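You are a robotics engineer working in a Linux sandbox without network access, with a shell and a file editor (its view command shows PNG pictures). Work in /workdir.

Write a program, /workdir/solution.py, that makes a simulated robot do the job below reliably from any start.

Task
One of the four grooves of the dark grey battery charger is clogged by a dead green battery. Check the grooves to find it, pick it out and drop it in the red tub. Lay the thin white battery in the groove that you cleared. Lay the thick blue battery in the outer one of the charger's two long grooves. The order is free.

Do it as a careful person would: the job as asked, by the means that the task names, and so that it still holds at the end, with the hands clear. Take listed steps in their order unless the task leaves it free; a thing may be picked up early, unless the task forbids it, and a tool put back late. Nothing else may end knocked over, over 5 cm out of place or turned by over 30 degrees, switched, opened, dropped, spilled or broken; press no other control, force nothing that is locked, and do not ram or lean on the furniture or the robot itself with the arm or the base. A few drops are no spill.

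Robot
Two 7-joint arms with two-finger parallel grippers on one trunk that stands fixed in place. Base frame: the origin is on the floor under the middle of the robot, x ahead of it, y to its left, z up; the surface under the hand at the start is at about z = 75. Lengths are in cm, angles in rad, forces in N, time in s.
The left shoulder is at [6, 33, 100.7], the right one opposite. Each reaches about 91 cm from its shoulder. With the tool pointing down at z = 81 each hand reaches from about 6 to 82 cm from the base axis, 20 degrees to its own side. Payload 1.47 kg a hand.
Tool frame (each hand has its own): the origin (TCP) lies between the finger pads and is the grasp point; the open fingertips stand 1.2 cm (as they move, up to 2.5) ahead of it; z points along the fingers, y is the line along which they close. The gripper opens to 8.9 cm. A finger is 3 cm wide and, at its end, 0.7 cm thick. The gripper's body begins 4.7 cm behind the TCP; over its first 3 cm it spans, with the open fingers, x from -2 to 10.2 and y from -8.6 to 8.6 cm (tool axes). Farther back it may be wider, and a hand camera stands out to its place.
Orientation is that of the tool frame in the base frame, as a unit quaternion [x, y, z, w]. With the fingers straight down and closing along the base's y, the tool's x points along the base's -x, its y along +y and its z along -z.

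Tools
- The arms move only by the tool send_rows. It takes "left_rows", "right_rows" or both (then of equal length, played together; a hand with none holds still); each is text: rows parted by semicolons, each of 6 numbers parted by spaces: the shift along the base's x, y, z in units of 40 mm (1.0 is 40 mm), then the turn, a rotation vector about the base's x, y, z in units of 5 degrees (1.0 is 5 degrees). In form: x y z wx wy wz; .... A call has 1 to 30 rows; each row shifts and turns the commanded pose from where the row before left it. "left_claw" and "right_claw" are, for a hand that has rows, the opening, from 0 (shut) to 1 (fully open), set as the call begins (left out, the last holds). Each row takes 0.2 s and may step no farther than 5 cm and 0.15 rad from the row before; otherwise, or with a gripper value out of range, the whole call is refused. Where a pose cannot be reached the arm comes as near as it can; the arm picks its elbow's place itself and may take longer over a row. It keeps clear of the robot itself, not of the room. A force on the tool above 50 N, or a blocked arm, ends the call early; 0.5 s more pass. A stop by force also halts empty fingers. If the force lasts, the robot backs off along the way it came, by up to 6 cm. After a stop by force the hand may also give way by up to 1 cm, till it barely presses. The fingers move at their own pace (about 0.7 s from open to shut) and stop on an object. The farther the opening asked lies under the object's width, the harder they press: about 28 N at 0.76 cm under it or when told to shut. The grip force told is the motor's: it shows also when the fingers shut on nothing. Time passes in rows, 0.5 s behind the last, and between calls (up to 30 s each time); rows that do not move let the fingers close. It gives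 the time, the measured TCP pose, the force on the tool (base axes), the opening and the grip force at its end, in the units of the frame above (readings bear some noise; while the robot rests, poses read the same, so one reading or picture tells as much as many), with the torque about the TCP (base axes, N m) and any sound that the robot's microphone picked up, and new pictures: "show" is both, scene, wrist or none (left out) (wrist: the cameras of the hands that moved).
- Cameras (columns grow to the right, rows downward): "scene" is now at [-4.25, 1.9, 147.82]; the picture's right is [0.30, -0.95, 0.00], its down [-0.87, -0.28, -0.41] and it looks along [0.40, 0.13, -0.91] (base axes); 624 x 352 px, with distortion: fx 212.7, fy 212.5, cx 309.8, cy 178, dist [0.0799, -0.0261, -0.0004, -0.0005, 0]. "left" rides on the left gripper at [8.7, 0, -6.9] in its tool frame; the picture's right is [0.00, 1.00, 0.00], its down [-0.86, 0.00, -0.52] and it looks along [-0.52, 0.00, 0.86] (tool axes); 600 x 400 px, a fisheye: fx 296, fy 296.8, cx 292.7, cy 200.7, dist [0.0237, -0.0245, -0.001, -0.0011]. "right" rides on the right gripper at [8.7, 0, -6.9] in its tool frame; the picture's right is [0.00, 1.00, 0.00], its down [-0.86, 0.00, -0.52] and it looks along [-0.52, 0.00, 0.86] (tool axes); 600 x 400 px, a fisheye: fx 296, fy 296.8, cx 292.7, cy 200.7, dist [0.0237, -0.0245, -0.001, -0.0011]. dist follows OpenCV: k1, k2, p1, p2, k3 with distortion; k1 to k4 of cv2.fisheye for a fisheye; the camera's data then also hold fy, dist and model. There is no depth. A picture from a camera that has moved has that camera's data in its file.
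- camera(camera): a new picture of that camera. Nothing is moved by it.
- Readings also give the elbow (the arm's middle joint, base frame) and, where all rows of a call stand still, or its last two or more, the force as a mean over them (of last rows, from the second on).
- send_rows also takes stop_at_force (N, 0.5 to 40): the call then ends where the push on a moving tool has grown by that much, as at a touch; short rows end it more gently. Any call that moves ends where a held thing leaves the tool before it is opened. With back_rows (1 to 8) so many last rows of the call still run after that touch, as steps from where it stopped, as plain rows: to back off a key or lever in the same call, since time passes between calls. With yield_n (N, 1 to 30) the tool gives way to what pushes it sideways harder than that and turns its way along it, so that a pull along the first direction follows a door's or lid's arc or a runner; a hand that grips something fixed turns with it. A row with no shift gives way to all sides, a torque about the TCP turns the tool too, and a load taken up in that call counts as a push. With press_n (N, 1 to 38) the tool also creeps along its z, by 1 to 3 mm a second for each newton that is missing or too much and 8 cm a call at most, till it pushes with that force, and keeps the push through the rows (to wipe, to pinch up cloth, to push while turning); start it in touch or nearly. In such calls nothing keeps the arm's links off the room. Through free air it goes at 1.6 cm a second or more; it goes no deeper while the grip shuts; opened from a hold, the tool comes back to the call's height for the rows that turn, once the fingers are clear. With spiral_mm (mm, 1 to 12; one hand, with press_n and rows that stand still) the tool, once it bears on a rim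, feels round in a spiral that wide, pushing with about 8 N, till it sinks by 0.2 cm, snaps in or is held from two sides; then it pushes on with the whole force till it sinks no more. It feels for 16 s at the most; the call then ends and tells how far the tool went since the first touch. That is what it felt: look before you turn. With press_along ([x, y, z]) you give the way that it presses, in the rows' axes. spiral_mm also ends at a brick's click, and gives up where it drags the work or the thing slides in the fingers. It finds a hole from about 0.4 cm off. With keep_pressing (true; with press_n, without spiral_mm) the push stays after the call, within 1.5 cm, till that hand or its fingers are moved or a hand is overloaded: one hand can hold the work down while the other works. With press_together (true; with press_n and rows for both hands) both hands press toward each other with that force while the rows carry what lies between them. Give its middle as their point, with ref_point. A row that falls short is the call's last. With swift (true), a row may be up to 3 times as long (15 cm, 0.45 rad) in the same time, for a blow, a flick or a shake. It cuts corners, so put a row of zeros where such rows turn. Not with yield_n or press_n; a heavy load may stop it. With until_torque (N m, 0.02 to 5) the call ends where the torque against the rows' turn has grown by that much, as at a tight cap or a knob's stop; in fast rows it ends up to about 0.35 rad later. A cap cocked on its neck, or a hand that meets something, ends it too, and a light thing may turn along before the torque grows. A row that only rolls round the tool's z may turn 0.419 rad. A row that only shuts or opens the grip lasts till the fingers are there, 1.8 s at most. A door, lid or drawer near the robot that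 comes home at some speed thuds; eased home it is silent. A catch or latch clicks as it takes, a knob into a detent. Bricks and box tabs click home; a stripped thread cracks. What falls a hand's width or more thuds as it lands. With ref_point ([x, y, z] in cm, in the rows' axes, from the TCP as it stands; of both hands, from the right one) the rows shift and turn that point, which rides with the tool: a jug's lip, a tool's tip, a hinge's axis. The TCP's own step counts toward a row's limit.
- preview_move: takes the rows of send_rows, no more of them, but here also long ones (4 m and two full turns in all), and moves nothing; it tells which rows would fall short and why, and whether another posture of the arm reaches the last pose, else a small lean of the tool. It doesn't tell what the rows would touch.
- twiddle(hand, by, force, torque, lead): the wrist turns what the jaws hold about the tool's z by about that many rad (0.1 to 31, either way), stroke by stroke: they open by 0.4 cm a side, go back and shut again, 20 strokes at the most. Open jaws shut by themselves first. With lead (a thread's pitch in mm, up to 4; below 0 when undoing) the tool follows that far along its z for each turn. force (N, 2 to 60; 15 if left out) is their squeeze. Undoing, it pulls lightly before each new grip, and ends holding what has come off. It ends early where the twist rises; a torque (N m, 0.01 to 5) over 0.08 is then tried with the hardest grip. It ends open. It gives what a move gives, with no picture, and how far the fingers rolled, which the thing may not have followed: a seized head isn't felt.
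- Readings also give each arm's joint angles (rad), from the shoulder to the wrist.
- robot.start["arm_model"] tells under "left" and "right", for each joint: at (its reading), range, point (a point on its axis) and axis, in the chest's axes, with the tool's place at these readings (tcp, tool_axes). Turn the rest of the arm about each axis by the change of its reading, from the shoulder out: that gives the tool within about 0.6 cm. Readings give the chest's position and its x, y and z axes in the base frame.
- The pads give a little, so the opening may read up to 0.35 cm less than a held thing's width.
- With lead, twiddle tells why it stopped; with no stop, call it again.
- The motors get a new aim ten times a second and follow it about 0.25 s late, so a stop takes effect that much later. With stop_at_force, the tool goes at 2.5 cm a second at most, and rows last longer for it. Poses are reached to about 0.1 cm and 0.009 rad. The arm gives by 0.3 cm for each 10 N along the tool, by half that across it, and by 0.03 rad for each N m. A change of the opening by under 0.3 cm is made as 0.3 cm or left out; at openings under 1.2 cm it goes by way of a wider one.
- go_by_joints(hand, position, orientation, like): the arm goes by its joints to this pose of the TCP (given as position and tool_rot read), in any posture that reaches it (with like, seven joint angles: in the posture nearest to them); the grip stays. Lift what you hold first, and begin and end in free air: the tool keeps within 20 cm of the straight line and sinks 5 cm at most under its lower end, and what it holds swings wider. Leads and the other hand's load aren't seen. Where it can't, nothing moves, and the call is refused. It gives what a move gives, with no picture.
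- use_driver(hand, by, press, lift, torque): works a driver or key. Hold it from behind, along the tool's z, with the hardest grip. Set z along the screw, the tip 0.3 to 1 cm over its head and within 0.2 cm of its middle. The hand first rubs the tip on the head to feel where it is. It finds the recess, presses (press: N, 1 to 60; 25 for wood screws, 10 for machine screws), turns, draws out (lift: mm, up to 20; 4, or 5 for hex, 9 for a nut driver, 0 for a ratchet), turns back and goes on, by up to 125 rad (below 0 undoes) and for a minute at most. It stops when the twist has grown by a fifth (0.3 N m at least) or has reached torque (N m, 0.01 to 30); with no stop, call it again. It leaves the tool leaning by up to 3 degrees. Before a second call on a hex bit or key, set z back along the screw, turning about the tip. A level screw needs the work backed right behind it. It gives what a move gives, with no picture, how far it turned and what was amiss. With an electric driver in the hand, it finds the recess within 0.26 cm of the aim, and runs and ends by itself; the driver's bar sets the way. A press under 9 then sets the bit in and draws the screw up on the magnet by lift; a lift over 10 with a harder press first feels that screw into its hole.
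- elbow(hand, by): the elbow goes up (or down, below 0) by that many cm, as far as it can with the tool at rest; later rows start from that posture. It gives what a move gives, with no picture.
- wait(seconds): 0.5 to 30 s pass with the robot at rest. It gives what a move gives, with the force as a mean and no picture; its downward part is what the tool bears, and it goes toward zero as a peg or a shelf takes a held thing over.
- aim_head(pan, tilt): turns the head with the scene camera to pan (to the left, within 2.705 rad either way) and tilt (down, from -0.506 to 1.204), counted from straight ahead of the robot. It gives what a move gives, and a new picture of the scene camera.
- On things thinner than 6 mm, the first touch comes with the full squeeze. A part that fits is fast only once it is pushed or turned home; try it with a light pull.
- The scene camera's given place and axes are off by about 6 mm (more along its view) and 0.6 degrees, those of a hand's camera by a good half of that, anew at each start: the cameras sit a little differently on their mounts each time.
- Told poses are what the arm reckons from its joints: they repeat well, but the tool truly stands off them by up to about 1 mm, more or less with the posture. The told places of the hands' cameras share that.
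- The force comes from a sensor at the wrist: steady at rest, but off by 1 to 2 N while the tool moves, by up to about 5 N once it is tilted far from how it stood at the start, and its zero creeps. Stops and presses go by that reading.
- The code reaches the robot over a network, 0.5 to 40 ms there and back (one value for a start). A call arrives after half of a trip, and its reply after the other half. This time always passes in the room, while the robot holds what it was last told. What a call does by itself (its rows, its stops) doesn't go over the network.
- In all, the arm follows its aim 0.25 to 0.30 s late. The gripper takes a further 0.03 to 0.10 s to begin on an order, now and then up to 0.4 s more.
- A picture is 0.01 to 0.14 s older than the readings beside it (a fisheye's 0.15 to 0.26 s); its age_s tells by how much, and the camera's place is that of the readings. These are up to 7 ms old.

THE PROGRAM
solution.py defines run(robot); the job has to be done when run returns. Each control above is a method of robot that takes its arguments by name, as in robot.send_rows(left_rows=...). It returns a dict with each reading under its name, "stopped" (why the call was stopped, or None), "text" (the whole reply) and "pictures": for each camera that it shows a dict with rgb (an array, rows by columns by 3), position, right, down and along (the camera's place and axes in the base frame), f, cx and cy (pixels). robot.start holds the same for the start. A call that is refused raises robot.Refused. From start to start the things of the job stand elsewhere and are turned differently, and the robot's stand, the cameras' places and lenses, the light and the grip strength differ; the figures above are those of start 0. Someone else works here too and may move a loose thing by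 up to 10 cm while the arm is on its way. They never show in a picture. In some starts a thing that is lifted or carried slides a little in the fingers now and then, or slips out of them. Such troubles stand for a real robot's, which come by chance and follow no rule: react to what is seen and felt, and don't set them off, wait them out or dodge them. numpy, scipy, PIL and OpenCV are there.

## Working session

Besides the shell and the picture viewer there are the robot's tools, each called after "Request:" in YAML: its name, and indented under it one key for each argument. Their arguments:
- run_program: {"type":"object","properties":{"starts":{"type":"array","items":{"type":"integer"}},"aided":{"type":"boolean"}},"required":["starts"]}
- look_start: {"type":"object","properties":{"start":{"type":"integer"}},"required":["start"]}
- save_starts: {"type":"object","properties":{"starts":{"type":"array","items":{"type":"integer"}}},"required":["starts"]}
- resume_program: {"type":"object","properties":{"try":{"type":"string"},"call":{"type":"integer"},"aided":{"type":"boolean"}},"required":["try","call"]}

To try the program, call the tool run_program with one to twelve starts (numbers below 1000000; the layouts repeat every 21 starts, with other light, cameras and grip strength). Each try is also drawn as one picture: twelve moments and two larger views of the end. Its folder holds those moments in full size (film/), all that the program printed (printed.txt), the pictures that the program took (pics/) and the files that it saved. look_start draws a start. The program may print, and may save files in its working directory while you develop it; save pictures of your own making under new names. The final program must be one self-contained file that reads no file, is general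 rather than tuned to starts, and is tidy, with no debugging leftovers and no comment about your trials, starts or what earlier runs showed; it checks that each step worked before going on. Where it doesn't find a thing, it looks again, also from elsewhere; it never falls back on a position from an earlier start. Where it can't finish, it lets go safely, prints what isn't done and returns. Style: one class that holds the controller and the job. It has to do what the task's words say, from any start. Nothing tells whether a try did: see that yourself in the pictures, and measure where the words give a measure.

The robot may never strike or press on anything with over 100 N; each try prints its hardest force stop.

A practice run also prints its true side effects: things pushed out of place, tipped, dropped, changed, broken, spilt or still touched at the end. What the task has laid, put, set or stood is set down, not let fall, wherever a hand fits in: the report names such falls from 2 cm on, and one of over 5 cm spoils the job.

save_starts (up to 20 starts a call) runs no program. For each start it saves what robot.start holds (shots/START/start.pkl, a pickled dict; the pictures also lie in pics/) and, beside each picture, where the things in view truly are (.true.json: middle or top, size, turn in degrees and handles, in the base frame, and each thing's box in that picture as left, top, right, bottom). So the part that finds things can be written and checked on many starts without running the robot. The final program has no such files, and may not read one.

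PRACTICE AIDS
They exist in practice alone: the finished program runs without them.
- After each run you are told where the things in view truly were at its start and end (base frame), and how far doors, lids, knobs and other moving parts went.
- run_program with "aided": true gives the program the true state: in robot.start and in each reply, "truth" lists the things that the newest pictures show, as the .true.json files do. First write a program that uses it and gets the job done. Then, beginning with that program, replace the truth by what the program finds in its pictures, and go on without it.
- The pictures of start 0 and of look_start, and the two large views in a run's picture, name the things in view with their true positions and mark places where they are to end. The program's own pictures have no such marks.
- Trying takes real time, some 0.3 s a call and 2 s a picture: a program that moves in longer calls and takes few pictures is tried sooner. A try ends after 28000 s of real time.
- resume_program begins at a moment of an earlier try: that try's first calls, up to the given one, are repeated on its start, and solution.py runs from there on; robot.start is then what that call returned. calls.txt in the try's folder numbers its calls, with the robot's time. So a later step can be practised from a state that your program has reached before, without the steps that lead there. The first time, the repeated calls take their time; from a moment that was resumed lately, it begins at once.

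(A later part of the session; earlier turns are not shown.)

Request:
run_program:
  starts: [2027,2028,2029,2030,2031,2032,2033,2034,2035,2036]

```text
start 2027: the program ran to its end; ended at 300 s after 141 calls; force stops 0; side effects: none; picture: runs/032_start2027/film.png
truly, at the start (base frame, cm): alkaline AAA battery middle [60.0, -22.0, 78.1], turned 2.0 degrees; tub for used batteries top [29.2, 1.1, 75.2], turned 60.0 degrees; rechargeable AAA battery middle [31.5, -27.8, 75.5], turned 148.0 degrees; charger's right small bay top [59.9, -21.7, 76.8], turned -93.0 degrees; lithium battery middle [30.3, -14.3, 75.8], turned 144.0 degrees; charger's left big bay top [59.5, -10.2, 76.8], turned -93.0 degrees; battery tester middle [56.0, -1.2, 76.7], turned -86.0 degrees; battery spring middle [56.1, -14.1, 77.7], slid to -0.0 (shut 0.0, open 0.3); tub for used batteries middle [29.2, 1.1, 78.5], turned 60.0 degrees; battery charger middle [57.0, -15.8, 76.7], turned -93.0 degrees; eraser middle [71.0, -0.5, 75.6], turned -65.0 degrees; tray for rechargeables middle [60.0, -35.0, 75.7], turned -94.0 degrees; battery charger cord middle [76.4, -13.9, 75.8]
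truly, at the end (base frame, cm): alkaline AAA battery middle [29.4, 1.0, 75.7], turned -124.0 degrees; tub for used batteries top [29.2, 1.1, 75.2], turned 60.0 degrees; rechargeable AAA battery middle [60.0, -21.6, 77.3], turned -3.0 degrees; charger's right small bay top [59.9, -21.7, 76.8], turned -93.0 degrees; lithium battery middle [59.6, -10.1, 77.6], turned -3.0 degrees; charger's left big bay top [59.5, -10.2, 76.8], turned -93.0 degrees; battery spring middle [56.1, -14.1, 77.7], slid to -0.0 (shut 0.0, open 0.3); battery spring middle [56.1, -10.1, 77.7], slid to 0.19 (shut 0.0, open 0.3); battery charger middle [57.0, -15.8, 76.7], turned -93.0 degrees; battery spring middle [57.2, -3.2, 77.4], slid to -0.0 (shut 0.0, open 0.3); battery spring middle [54.9, 0.6, 77.7], slid to -0.0 (shut 0.0, open 0.3); battery tester middle [56.0, -1.2, 76.7], turned -86.0 degrees; tray for rechargeables middle [60.0, -35.0, 75.7], turned -94.0 degrees; tub for used batteries middle [29.2, 1.1, 78.5], turned 60.0 degrees; tray for lithium batteries middle [70.5, -34.0, 75.9], turned -87.0 degrees; gold remote middle [33.5, 78.2, 75.9], turned -28.0 degrees
truly, parts that move: battery spring slides from 0 (shut) to 3 (open) mm: -0 at the start, -0 to 1.9 on the way, -0 at the end; minus key slides from 0 (shut) to 1 (open) mm: -0 at the start, -0 to -0 on the way, -0 at the end; plus key slides from 0 (shut) to 1 (open) mm: -0 at the start, -0 to -0 on the way, -0 at the end; timer key slides from 0 (shut) to 1 (open) mm: -0 at the start, -0 to -0 on the way, -0 at the end; clean key slides from 0 (shut) to 1 (open) mm: -0 at the start, -0 to -0 on the way, -0 at the end; lock key slides from 0 (shut) to 1 (open) mm: -0 at the start, -0 to -0 on the way, -0 at the end

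start 2028: the program ran to its end; ended at 293 s after 144 calls; force stops 0; side effects: none; picture: runs/032_start2028/film.png
truly, at the start (base frame, cm): alkaline AAA battery middle [60.0, -22.0, 78.1], turned 2.0 degrees; tub for used batteries top [34.7, 17.9, 75.2], turned -148.0 degrees; rechargeable AAA battery middle [30.9, -20.9, 75.5], turned 149.0 degrees; charger's right small bay top [59.9, -21.7, 76.8], turned -93.0 degrees; lithium battery middle [31.8, 0.2, 75.8], turned -35.0 degrees; charger's left big bay top [59.5, -10.2, 76.8], turned -93.0 degrees; tub for used batteries middle [34.7, 17.9, 78.5], turned -148.0 degrees
truly, at the end (base frame, cm): alkaline AAA battery middle [34.7, 17.8, 75.7], turned -118.0 degrees; tub for used batteries top [34.7, 17.9, 75.2], turned -148.0 degrees; rechargeable AAA battery middle [60.1, -21.6, 77.3], turned -3.0 degrees; charger's right small bay top [60.0, -21.7, 76.8], turned -93.0 degrees; lithium battery middle [59.6, -10.1, 77.6], turned -3.0 degrees; charger's left big bay top [59.5, -10.2, 76.8], turned -93.0 degrees; battery spring middle [56.2, -14.1, 77.7], slid to -0.0 (shut 0.0, open 0.3); battery spring middle [56.2, -10.1, 77.7], slid to 0.19 (shut 0.0, open 0.3); battery charger middle [57.1, -15.8, 76.7], turned -93.0 degrees; battery spring middle [57.2, -3.2, 77.4], slid to -0.0 (shut 0.0, open 0.3); battery spring middle [54.9, 0.6, 77.7], slid to -0.0 (shut 0.0, open 0.3); battery tester middle [56.0, -1.2, 76.7], turned -86.0 degrees; tray for rechargeables middle [60.0, -35.0, 75.7], turned -94.0 degrees; gold remote middle [33.5, 78.2, 75.9], turned -28.0 degrees; tray for lithium batteries middle [70.5, -34.0, 75.9], turned -87.0 degrees; battery charger cord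 middle [76.4, -13.9, 75.8]
truly, parts that move: battery spring slides from 0 (shut) to 3 (open) mm: -0 at the start, -0 to 2.1 on the way, -0 at the end

start 2029: the program ran to its end; ended at 307 s after 148 calls; force stops 0; side effects: none; picture: runs/032_start2029/film.png
truly, at the start (base frame, cm): alkaline AAA battery middle [60.0, -17.0, 78.1], turned 2.0 degrees; tub for used batteries top [42.4, 28.3, 75.2], turned -58.0 degrees; rechargeable AAA battery middle [40.0, -20.9, 75.5], turned 60.0 degrees; charger's right small bay top [59.9, -16.7, 76.8], turned -93.0 degrees; lithium battery middle [29.9, -6.8, 75.8], turned -19.0 degrees; charger's left big bay top [59.5, -5.2, 76.8], turned -93.0 degrees; tub for used batteries middle [42.4, 28.3, 78.5], turned -58.0 degrees; battery tester middle [56.0, 3.8, 76.7], turned -86.0 degrees; battery charger middle [57.0, -10.8, 76.7], turned -93.0 degrees; tray for rechargeables middle [60.0, -30.0, 75.7], turned -94.0 degrees; eraser middle [71.0, 4.5, 75.6], turned -65.0 degrees
truly, at the end (base frame, cm): alkaline AAA battery middle [42.3, 28.4, 75.7], turned -120.0 degrees; tub for used batteries top [42.4, 28.3, 75.2], turned -58.0 degrees; rechargeable AAA battery middle [60.1, -16.6, 77.3], turned -3.0 degrees; charger's right small bay top [60.0, -16.7, 76.8], turned -93.0 degrees; lithium battery middle [59.6, -5.2, 77.6], turned -3.0 degrees; charger's left big bay top [59.5, -5.2, 76.8], turned -93.0 degrees; battery spring middle [58.0, -13.1, 77.4], slid to -0.0 (shut 0.0, open 0.3); battery spring middle [56.1, -9.1, 77.7], slid to -0.0 (shut 0.0, open 0.3); battery charger middle [57.0, -10.8, 76.7], turned -93.0 degrees; battery spring middle [56.2, -5.1, 77.7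], slid to 0.19 (shut 0.0, open 0.3); tray for rechargeables middle [60.0, -30.0, 75.7], turned -94.0 degrees; battery spring middle [57.2, 1.8, 77.4], slid to -0.0 (shut 0.0, open 0.3); battery spring middle [54.9, 5.6, 77.7], slid to -0.0 (shut 0.0, open 0.3); battery tester middle [56.0, 3.8, 76.7], turned -86.0 degrees; tray for lithium batteries middle [70.5, -29.0, 75.9], turned -87.0 degrees; plus key middle [32.7, 79.9, 76.9], slid to -0.0 (shut 0.0, open 0.1)
truly, parts that move: plus key slides from 0 (shut) to 1 (open) mm: -0 at the start, -0 to -0 on the way, -0 at the end; lock key slides from 0 (shut) to 1 (open) mm: -0 at the start, -0 to -0 on the way, -0 at the end; light key slides from 0 (shut) to 1 (open) mm: -0 at the start, -0 to -0 on the way, -0 at the end; battery spring slides from 0 (shut) to 3 (open) mm: -0 at the start, -0 to 1.9 on the way, -0 at the end

start 2030: the program ran to its end; ended at 306 s after 149 calls; force stops 0; side effects: none; picture: runs/032_start2030/film.png
truly, at the start (base frame, cm): alkaline AAA battery middle [65.0, -22.0, 78.1], turned 2.0 degrees; tub for used batteries top [41.7, 25.6, 75.2], turned -34.0 degrees; rechargeable AAA battery middle [48.0, -21.2, 75.5], turned 43.0 degrees; charger's right small bay top [64.9, -21.7, 76.8], turned -93.0 degrees; lithium battery middle [36.9, -2.2, 75.8], turned -152.0 degrees; charger's left big bay top [64.5, -10.2, 76.8], turned -93.0 degrees; battery charger middle [62.0, -15.8, 76.7], turned -93.0 degrees; tub for used batteries middle [41.7, 25.6, 78.5], turned -34.0 degrees; tray for rechargeables middle [65.0, -35.0, 75.7], turned -94.0 degrees; battery tester middle [61.0, -1.2, 76.7], turned -86.0 degrees
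truly, at the end (base frame, cm): alkaline AAA battery middle [42.0, 24.7, 75.7], turned -126.0 degrees; tub for used batteries top [41.7, 25.6, 75.2], turned -34.0 degrees; rechargeable AAA battery middle [65.0, -21.6, 77.3], turned -4.0 degrees; charger's right small bay top [64.9, -21.7, 76.8], turned -94.0 degrees; lithium battery middle [64.7, -10.1, 77.6], turned -4.0 degrees; charger's left big bay top [64.6, -10.2, 76.8], turned -94.0 degrees; battery spring middle [61.1, -14.0, 77.7], slid to -0.0 (shut 0.0, open 0.3); battery spring middle [61.2, -10.0, 77.7], slid to 0.19 (shut 0.0, open 0.3); battery charger middle [62.0, -15.8, 76.7], turned -94.0 degrees; battery spring middle [62.2, -3.2, 77.4], slid to -0.0 (shut 0.0, open 0.3); battery spring middle [59.9, 0.6, 77.7], slid to -0.0 (shut 0.0, open 0.3); battery tester middle [61.0, -1.2, 76.7], turned -86.0 degrees; tray for rechargeables middle [65.0, -35.0, 75.7], turned -94.0 degrees; minus key middle [36.1, 75.8, 76.9], slid to -0.0 (shut 0.0, open 0.1); gold remote middle [38.5, 78.2, 75.9], turned -28.0 degrees; tray for lithium batteries middle [75.5, -34.0, 75.9], turned -87.0 degrees
truly, parts that move: minus key slides from 0 (shut) to 1 (open) mm: -0 at the start, -0 to -0 on the way, -0 at the end; battery spring slides from 0 (shut) to 3 (open) mm: -0 at the start, -0 to 2 on the way, -0 at the end; battery cover slides from 0 (shut) to 54 (open) mm: 0 at the start, 0 to 0 on the way, 0 at the end

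start 2031: the program ran to its end; ended at 310 s after 154 calls; force stops 0; side effects: none; picture: runs/032_start2031/film.png
truly, at the start (base frame, cm): alkaline AAA battery middle [65.0, -12.0, 78.1], turned 2.0 degrees; tub for used batteries top [51.1, 33.5, 75.2], turned 13.0 degrees; rechargeable AAA battery middle [37.0, -17.4, 75.5], turned 98.0 degrees; charger's right small bay top [64.9, -11.7, 76.8], turned -93.0 degrees; lithium battery middle [37.5, -2.1, 75.8], turned -52.0 degrees; charger's left big bay top [64.5, -0.2, 76.8], turned -93.0 degrees; tub for used batteries middle [51.1, 33.5, 78.5], turned 13.0 degrees; battery tester middle [61.0, 8.8, 76.7], turned -86.0 degrees
truly, at the end (base frame, cm): alkaline AAA battery middle [53.0, 35.8, 75.7], turned 65.0 degrees; tub for used batteries top [51.1, 33.5, 75.2], turned 13.0 degrees; rechargeable AAA battery middle [65.1, -11.6, 77.3], turned -3.0 degrees; charger's right small bay top [65.0, -11.7, 76.8], turned -93.0 degrees; lithium battery middle [64.6, -0.1, 77.6], turned -3.0 degrees; charger's left big bay top [64.5, -0.2, 76.8], turned -93.0 degrees; battery spring middle [63.0, -8.1, 77.4], slid to -0.0 (shut 0.0, open 0.3); battery spring middle [61.1, -4.1, 77.7], slid to -0.0 (shut 0.0, open 0.3); tray for rechargeables middle [65.0, -25.0, 75.7], turned -94.0 degrees; battery charger middle [62.0, -5.8, 76.7], turned -93.0 degrees; battery spring middle [61.2, -0.1, 77.7], slid to 0.19 (shut 0.0, open 0.3); battery spring middle [62.2, 6.8, 77.4], slid to -0.0 (shut 0.0, open 0.3); tray for lithium batteries middle [75.5, -24.0, 75.9], turned -87.0 degrees; battery spring middle [59.9, 10.6, 77.7], slid to -0.0 (shut 0.0, open 0.3); battery tester middle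 [61.0, 8.8, 76.7], turned -86.0 degrees; minus key middle [36.1, 85.8, 76.9], slid to -0.0 (shut 0.0, open 0.1)
truly, parts that move: minus key slides from 0 (shut) to 1 (open) mm: -0 at the start, -0 to -0 on the way, -0 at the end; plus key slides from 0 (shut) to 1 (open) mm: -0 at the start, -0 to -0 on the way, -0 at the end; battery spring slides from 0 (shut) to 3 (open) mm: -0 at the start, -0 to 2.1 on the way, -0 at the end

start 2032: the program ran to its end; ended at 311 s after 146 calls; force stops 0; side effects: none; picture: runs/032_start2032/film.png
truly, at the start (base frame, cm): alkaline AAA battery middle [60.0, -17.0, 78.1], turned 2.0 degrees; tub for used batteries top [25.9, 28.7, 75.2], turned 15.0 degrees; rechargeable AAA battery middle [33.6, -18.1, 75.5], turned 111.0 degrees; charger's right small bay top [59.9, -16.7, 76.8], turned -93.0 degrees; lithium battery middle [27.2, -4.0, 75.8], turned 154.0 degrees; charger's left big bay top [59.5, -5.2, 76.8], turned -93.0 degrees; tray for rechargeables middle [60.0, -30.0, 75.7], turned -94.0 degrees; battery spring middle [54.9, 5.6, 77.7], slid to -0.0 (shut 0.0, open 0.3); battery spring middle [56.1, -9.1, 77.7], slid to -0.0 (shut 0.0, open 0.3); battery charger middle [57.0, -10.8, 76.7], turned -93.0 degrees; tub for used batteries middle [25.9, 28.7, 78.5], turned 15.0 degrees; battery tester middle [56.0, 3.8, 76.7], turned -86.0 degrees; battery spring middle [56.3, -5.1, 77.7], slid to -0.0 (shut 0.0, open 0.3); tray for lithium batteries middle [70.5, -29.0, 75.9], turned -87.0 degrees
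truly, at the end (base frame, cm): alkaline AAA battery middle [25.9, 28.6, 75.7], turned -107.0 degrees; tub for used batteries top [25.9, 28.7, 75.2], turned 15.0 degrees; rechargeable AAA battery middle [60.0, -16.6, 77.3], turned -3.0 degrees; charger's right small bay top [59.9, -16.7, 76.8], turned -93.0 degrees; lithium battery middle [59.6, -5.1, 77.6], turned -3.0 degrees; charger's left big bay top [59.5, -5.3, 76.8], turned -93.0 degrees; battery spring middle [58.0, -13.1, 77.4], slid to -0.0 (shut 0.0, open 0.3); battery spring middle [56.1, -9.1, 77.7], slid to -0.0 (shut 0.0, open 0.3); battery charger middle [57.0, -10.8, 76.7], turned -93.0 degrees; battery spring middle [56.1, -5.1, 77.7], slid to 0.19 (shut 0.0, open 0.3); tray for rechargeables middle [60.0, -30.0, 75.7], turned -94.0 degrees; battery spring middle [57.2, 1.8, 77.4], slid to -0.0 (shut 0.0, open 0.3); battery spring middle [54.9, 5.6, 77.7], slid to -0.0 (shut 0.0, open 0.3); battery tester middle [56.0, 3.8, 76.7], turned -86.0 degrees; tray for lithium batteries middle [70.5, -29.0, 75.9], turned -87.0 degrees; minus key middle [31.1, 80.8, 76.9], slid to -0.0 (shut 0.0, open 0.1)
truly, parts that move: battery spring slides from 0 (shut) to 3 (open) mm: -0 at the start, -0 to 2 on the way, -0 at the end; minus key slides from 0 (shut) to 1 (open) mm: -0 at the start, -0 to -0 on the way, -0 at the end; plus key slides from 0 (shut) to 1 (open) mm: -0 at the start, -0 to -0 on the way, -0 at the end; fan key slides from 0 (shut) to 1 (open) mm: -0 at the start, -0 to -0 on the way, -0 at the end; power key slides from 0 (shut) to 1 (open) mm: -0 at the start, -0 to -0 on the way, -0 at the end; battery cover slides from 0 (shut) to 54 (open) mm: 0 at the start, 0 to 0 on the way,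 0 at the end

start 2033: the program ran to its end; ended at 304 s after 149 calls; force stops 0; side effects: none; picture: runs/032_start2033/film.png
truly, at the start (base frame, cm): alkaline AAA battery middle [60.0, -17.0, 78.1], turned 2.0 degrees; tub for used batteries top [32.1, 27.9, 75.2], turned -23.0 degrees; rechargeable AAA battery middle [31.7, -24.6, 75.5], turned -86.0 degrees; charger's right small bay top [59.9, -16.7, 76.8], turned -93.0 degrees; lithium battery middle [35.7, -6.6, 75.8], turned 27.0 degrees; charger's left big bay top [59.5, -5.2, 76.8], turned -93.0 degrees; battery spring middle [54.9, 5.6, 77.7], slid to -0.0 (shut 0.0, open 0.3); battery tester middle [56.0, 3.8, 76.7], turned -86.0 degrees; battery spring middle [56.3, -5.1, 77.7], slid to -0.0 (shut 0.0, open 0.3); battery spring middle [56.1, -9.1, 77.7], slid to -0.0 (shut 0.0, open 0.3); tub for used batteries middle [32.1, 27.9, 78.5], turned -23.0 degrees; battery charger middle [57.0, -10.8, 76.7], turned -93.0 degrees; eraser middle [71.0, 4.5, 75.6], turned -65.0 degrees; tray for rechargeables middle [60.0, -30.0, 75.7], turned -94.0 degrees; tray for lithium batteries middle [70.5, -29.0, 75.9], turned -87.0 degrees
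truly, at the end (base frame, cm): alkaline AAA battery middle [29.4, 28.8, 75.7], turned -112.0 degrees; tub for used batteries top [32.1, 27.9, 75.2], turned -23.0 degrees; rechargeable AAA battery middle [60.1, -16.7, 77.3], turned -3.0 degrees; charger's right small bay top [60.0, -16.7, 76.8], turned -93.0 degrees; lithium battery middle [59.6, -5.1, 77.6], turned -3.0 degrees; charger's left big bay top [59.5, -5.2, 76.8], turned -93.0 degrees; battery spring middle [58.0, -13.1, 77.4], slid to -0.0 (shut 0.0, open 0.3); battery spring middle [56.1, -9.1, 77.7], slid to -0.0 (shut 0.0, open 0.3); battery charger middle [57.0, -10.8, 76.7], turned -93.0 degrees; battery spring middle [56.2, -5.1, 77.7], slid to 0.19 (shut 0.0, open 0.3); tray for rechargeables middle [60.0, -30.0, 75.7], turned -94.0 degrees; battery spring middle [57.2, 1.8, 77.4], slid to -0.0 (shut 0.0, open 0.3); battery spring middle [54.9, 5.6, 77.7], slid to -0.0 (shut 0.0, open 0.3); battery tester middle [56.0, 3.8, 76.7], turned -86.0 degrees; tray for lithium batteries middle [70.5, -29.0, 75.9], turned -87.0 degrees; gold remote middle [33.5, 83.2, 75.9], turned -28.0 degrees
truly, parts that move: battery spring slides from 0 (shut) to 3 (open) mm: -0 at the start, -0 to 2 on the way, -0 at the end; battery cover slides from 0 (shut) to 54 (open) mm: 0 at the start, 0 to 0 on the way, 0 at the end

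start 2034: the program ran to its end; ended at 337 s after 166 calls; force stops 0; side effects: none; picture: runs/032_start2034/film.png
truly, at the start (base frame, cm): alkaline AAA battery middle [60.0, -12.0, 78.1], turned 2.0 degrees; tub for used batteries top [37.0, 29.2, 75.2], turned 61.0 degrees; rechargeable AAA battery middle [28.5, -12.7, 75.5], turned 24.0 degrees; charger's right small bay top [59.9, -11.7, 76.8], turned -93.0 degrees; lithium battery middle [34.4, -2.6, 75.8], turned 20.0 degrees; charger's left big bay top [59.5, -0.2, 76.8], turned -93.0 degrees; tub for used batteries middle [37.0, 29.2, 78.5], turned 61.0 degrees; battery tester middle [56.0, 8.8, 76.7], turned -86.0 degrees; battery charger middle [57.0, -5.8, 76.7], turned -93.0 degrees
truly, at the end (base frame, cm): alkaline AAA battery middle [37.0, 29.2, 75.7], turned -114.0 degrees; tub for used batteries top [37.0, 29.2, 75.2], turned 61.0 degrees; rechargeable AAA battery middle [60.0, -11.6, 77.3], turned -3.0 degrees; charger's right small bay top [59.9, -11.7, 76.8], turned -93.0 degrees; lithium battery middle [59.7, -0.1, 77.6], turned -3.0 degrees; charger's left big bay top [59.6, -0.2, 76.8], turned -93.0 degrees; battery spring middle [57.6, -11.5, 77.4], slid to 0.19 (shut 0.0, open 0.3); battery spring middle [58.0, -8.1, 77.4], slid to -0.0 (shut 0.0, open 0.3); tray for rechargeables middle [60.0, -25.0, 75.7], turned -94.0 degrees; battery spring middle [56.1, -4.0, 77.7], slid to -0.0 (shut 0.0, open 0.3); battery charger middle [57.0, -5.8, 76.7], turned -93.0 degrees; battery spring middle [56.2, 0.0, 77.7], slid to 0.19 (shut 0.0, open 0.3); tray for lithium batteries middle [70.5, -24.0, 75.9], turned -87.0 degrees; battery spring middle [57.2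, 6.8, 77.4], slid to -0.0 (shut 0.0, open 0.3); battery spring middle [54.9, 10.6, 77.7], slid to -0.0 (shut 0.0, open 0.3); battery tester middle [56.0, 8.8, 76.7], turned -86.0 degrees
truly, parts that move: plus key slides from 0 (shut) to 1 (open) mm: -0 at the start, -0 to -0 on the way, -0 at the end; minus key slides from 0 (shut) to 1 (open) mm: -0 at the start, -0 to -0 on the way, -0 at the end; battery spring slides from 0 (shut) to 3 (open) mm: -0 at the start, -0 to 1.9 on the way, -0 at the end
Blue battery: the fingers did not close on it.

start 2035: the program ran to its end; ended at 306 s after 151 calls; force stops 0; side effects: none; picture: runs/032_start2035/film.png
truly, at the start (base frame, cm): alkaline AAA battery middle [60.0, -17.0, 78.1], turned 2.0 degrees; tub for used batteries top [32.2, 34.0, 75.2], turned 125.0 degrees; rechargeable AAA battery middle [45.2, -22.0, 75.5], turned 139.0 degrees; charger's right small bay top [59.9, -16.7, 76.8], turned -93.0 degrees; lithium battery middle [41.1, 0.5, 75.8], turned 21.0 degrees; charger's left big bay top [59.5, -5.2, 76.8], turned -93.0 degrees; battery spring middle [54.9, 5.6, 77.7], slid to -0.0 (shut 0.0, open 0.3); battery tester middle [56.0, 3.8, 76.7], turned -86.0 degrees; tub for used batteries middle [32.2, 34.0, 78.5], turned 125.0 degrees; battery charger middle [57.0, -10.8, 76.7], turned -93.0 degrees; tray for rechargeables middle [60.0, -30.0, 75.7], turned -94.0 degrees; eraser middle [71.0, 4.5, 75.6], turned -65.0 degrees; tray for lithium batteries middle [70.5, -29.0, 75.9], turned -87.0 degrees
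truly, at the end (base frame, cm): alkaline AAA battery middle [32.4, 34.5, 75.7], turned -111.0 degrees; tub for used batteries top [32.2, 34.0, 75.2], turned 125.0 degrees; rechargeable AAA battery middle [60.0, -16.5, 77.3], turned -3.0 degrees; charger's right small bay top [59.9, -16.6, 76.8], turned -93.0 degrees; lithium battery middle [59.6, -5.1, 77.6], turned -3.0 degrees; charger's left big bay top [59.5, -5.2, 76.8], turned -93.0 degrees; battery spring middle [57.9, -13.0, 77.4], slid to -0.0 (shut 0.0, open 0.3); battery spring middle [56.1, -9.1, 77.7], slid to -0.0 (shut 0.0, open 0.3); battery charger middle [57.0, -10.8, 76.7], turned -93.0 degrees; battery spring middle [56.1, -5.1, 77.7], slid to 0.19 (shut 0.0, open 0.3); tray for rechargeables middle [60.0, -30.0, 75.7], turned -94.0 degrees; battery spring middle [57.2, 1.8, 77.4], slid to -0.0 (shut 0.0, open 0.3); battery spring middle [54.9, 5.6, 77.7], slid to -0.0 (shut 0.0, open 0.3); battery tester middle [56.0, 3.8, 76.7], turned -86.0 degrees; tray for lithium batteries middle [70.5, -29.0, 75.9], turned -87.0 degrees; gold remote middle [33.5, 83.2, 75.9], turned -28.0 degrees
truly, parts that move: battery spring slides from 0 (shut) to 3 (open) mm: -0 at the start, -0 to 2 on the way, -0 at the end; battery cover slides from 0 (shut) to 54 (open) mm: 0 at the start, 0 to 0 on the way, 0 at the end

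start 2036: the program ran to its end; ended at 282 s after 144 calls; force stops 0; side effects: none; picture: runs/032_start2036/film.png
truly, at the start (base frame, cm): alkaline AAA battery middle [60.0, -12.0, 78.1], turned 2.0 degrees; tub for used batteries top [47.0, 27.0, 75.2], turned 75.0 degrees; rechargeable AAA battery middle [31.0, -14.8, 75.5], turned -81.0 degrees; charger's right small bay top [59.9, -11.7, 76.8], turned -93.0 degrees; lithium battery middle [30.5, 0.0, 75.8], turned -120.0 degrees; charger's left big bay top [59.5, -0.2, 76.8], turned -93.0 degrees; tub for used batteries middle [47.0, 27.0, 78.5], turned 75.0 degrees; battery tester middle [56.0, 8.8, 76.7], turned -86.0 degrees; tray for rechargeables middle [60.0, -25.0, 75.7], turned -94.0 degrees; battery charger middle [57.0, -5.8, 76.7], turned -93.0 degrees; eraser middle [71.0, 9.5, 75.6], turned -65.0 degrees
truly, at the end (base frame, cm): alkaline AAA battery middle [47.6, 27.6, 75.7], turned -126.0 degrees; tub for used batteries top [47.0, 27.0, 75.2], turned 75.0 degrees; rechargeable AAA battery middle [60.1, -11.6, 77.3], turned -3.0 degrees; charger's right small bay top [60.0, -11.7, 76.8], turned -93.0 degrees; lithium battery middle [59.6, -0.2, 77.6], turned -3.0 degrees; charger's left big bay top [59.5, -0.3, 76.8], turned -93.0 degrees; battery spring middle [57.6, -11.6, 77.4], slid to 0.19 (shut 0.0, open 0.3); battery spring middle [58.0, -8.1, 77.4], slid to -0.0 (shut 0.0, open 0.3); battery spring middle [56.1, -4.1, 77.7], slid to -0.0 (shut 0.0, open 0.3); tray for rechargeables middle [60.0, -25.0, 75.7], turned -94.0 degrees; battery charger middle [57.0, -5.8, 76.7], turned -93.0 degrees; battery spring middle [56.1, -0.1, 77.7], slid to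 0.19 (shut 0.0, open 0.3); tray for lithium batteries middle [70.5, -24.0, 75.9], turned -87.0 degrees; battery spring middle [57.2, 6.8, 77.4], slid to -0.0 (shut 0.0, open 0.3); battery spring middle [54.9, 10.6, 77.7], slid to -0.0 (shut 0.0, open 0.3); battery tester middle [56.0, 8.8, 76.7], turned -86.0 degrees
truly, parts that move: battery cover slides from 0 (shut) to 54 (open) mm: 0 at the start, 0 to 0 on the way, 0 at the end; battery spring slides from 0 (shut) to 3 (open) mm: -0 at the start, -0 to 2 on the way, -0 at the end
```

```bash
cd /workdir && md5sum solution.py dev/main.py && ls runs | tail -15 && cat runs/032_start2034/printed.txt && cat runs/032_start2034/calls.txt | cut -c1-200 | head -120
```

```text
60c3cfb864ce40b9adf08eb51327f8e7  solution.py
60c3cfb864ce40b9adf08eb51327f8e7  dev/main.py
030_start1014
030_start1015
030_start42
030_start53
031_start22
032_start2027
032_start2028
032_start2029
032_start2030
032_start2031
032_start2032
032_start2033
032_start2034
032_start2035
032_start2036
Blue battery: the fingers did not close on it.
1 4.6 s send_rows
2 6.6 s go_by_joints
3 8.7 s send_rows
4 10.5 s send_rows
5 10.5 s camera
6 15.4 s send_rows
7 15.5 s camera
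8 17.2 s send_rows
9 17.3 s camera
10 20.8 s send_rows
11 20.9 s camera
12 24.4 s send_rows
13 24.5 s camera
14 26.2 s send_rows
15 26.2 s camera
16 30.5 s send_rows
17 32.9 s send_rows
18 36.9 s send_rows
19 40.0 s send_rows
20 42.3 s send_rows
21 42.4 s camera
22 45.4 s send_rows
23 45.5 s camera
24 47.5 s send_rows
25 47.6 s camera
26 51.6 s send_rows
27 51.6 s camera
28 57.1 s send_rows
29 58.9 s send_rows
30 58.9 s camera
31 61.4 s send_rows
32 65.8 s send_rows
33 67.7 s send_rows
34 69.3 s send_rows
35 71.6 s send_rows
36 75.9 s send_rows
37 77.7 s send_rows
38 79.6 s send_rows
39 79.7 s camera
40 81.2 s send_rows
41 85.0 s send_rows
42 86.7 s send_rows
43 89.1 s send_rows
44 90.5 s send_rows
45 90.5 s camera
46 92.0 s send_rows
47 92.1 s camera
48 95.5 s send_rows
49 95.5 s camera
50 98.7 s send_rows
51 98.7 s camera
52 103.1 s send_rows
53 103.2 s camera
54 106.0 s send_rows
55 108.7 s send_rows
56 108.8 s camera
57 111.3 s send_rows
58 115.4 s send_rows
59 117.3 s send_rows
60 119.3 s send_rows
61 122.3 s send_rows
62 124.6 s send_rows
63 124.7 s camera
64 127.0 s send_rows
65 130.5 s send_rows
66 132.2 s send_rows
67 133.4 s send_rows
68 135.3 s send_rows
69 136.9 s send_rows
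70 138.6 s send_rows
71 139.8 s send_rows
72 143.2 s send_rows
73 144.7 s send_rows
74 146.3 s send_rows
75 147.8 s send_rows
76 149.4 s send_rows
77 150.9 s send_rows
78 152.5 s send_rows
79 154.1 s send_rows
80 155.6 s send_rows
81 158.2 s send_rows
82 159.7 s send_rows
83 160.9 s send_rows
84 162.4 s send_rows
85 168.4 s send_rows
86 168.4 s camera
87 170.4 s send_rows
88 170.4 s camera
89 172.5 s send_rows
90 177.6 s send_rows
91 178.8 s send_rows
92 183.6 s send_rows
93 185.1 s send_rows
94 186.7 s send_rows
95 187.8 s send_rows
96 189.4 s send_rows
97 195.4 s send_rows
98 195.4 s camera
99 198.6 s send_rows
100 198.6 s camera
101 202.0 s send_rows
102 202.0 s camera
103 205.8 s send_rows
104 208.3 s send_rows
105 208.4 s camera
106 210.9 s send_rows
107 215.3 s send_rows
108 217.0 s send_rows
109 219.0 s send_rows
110 221.3 s send_rows
111 223.7 s send_rows
112 223.7 s camera
113 225.2 s send_rows
114 226.4 s send_rows
115 229.4 s send_rows
116 230.9 s send_rows
117 232.5 s send_rows
118 234.0 s send_rows
119 235.6 s send_rows
120 237.1 s send_rows
```

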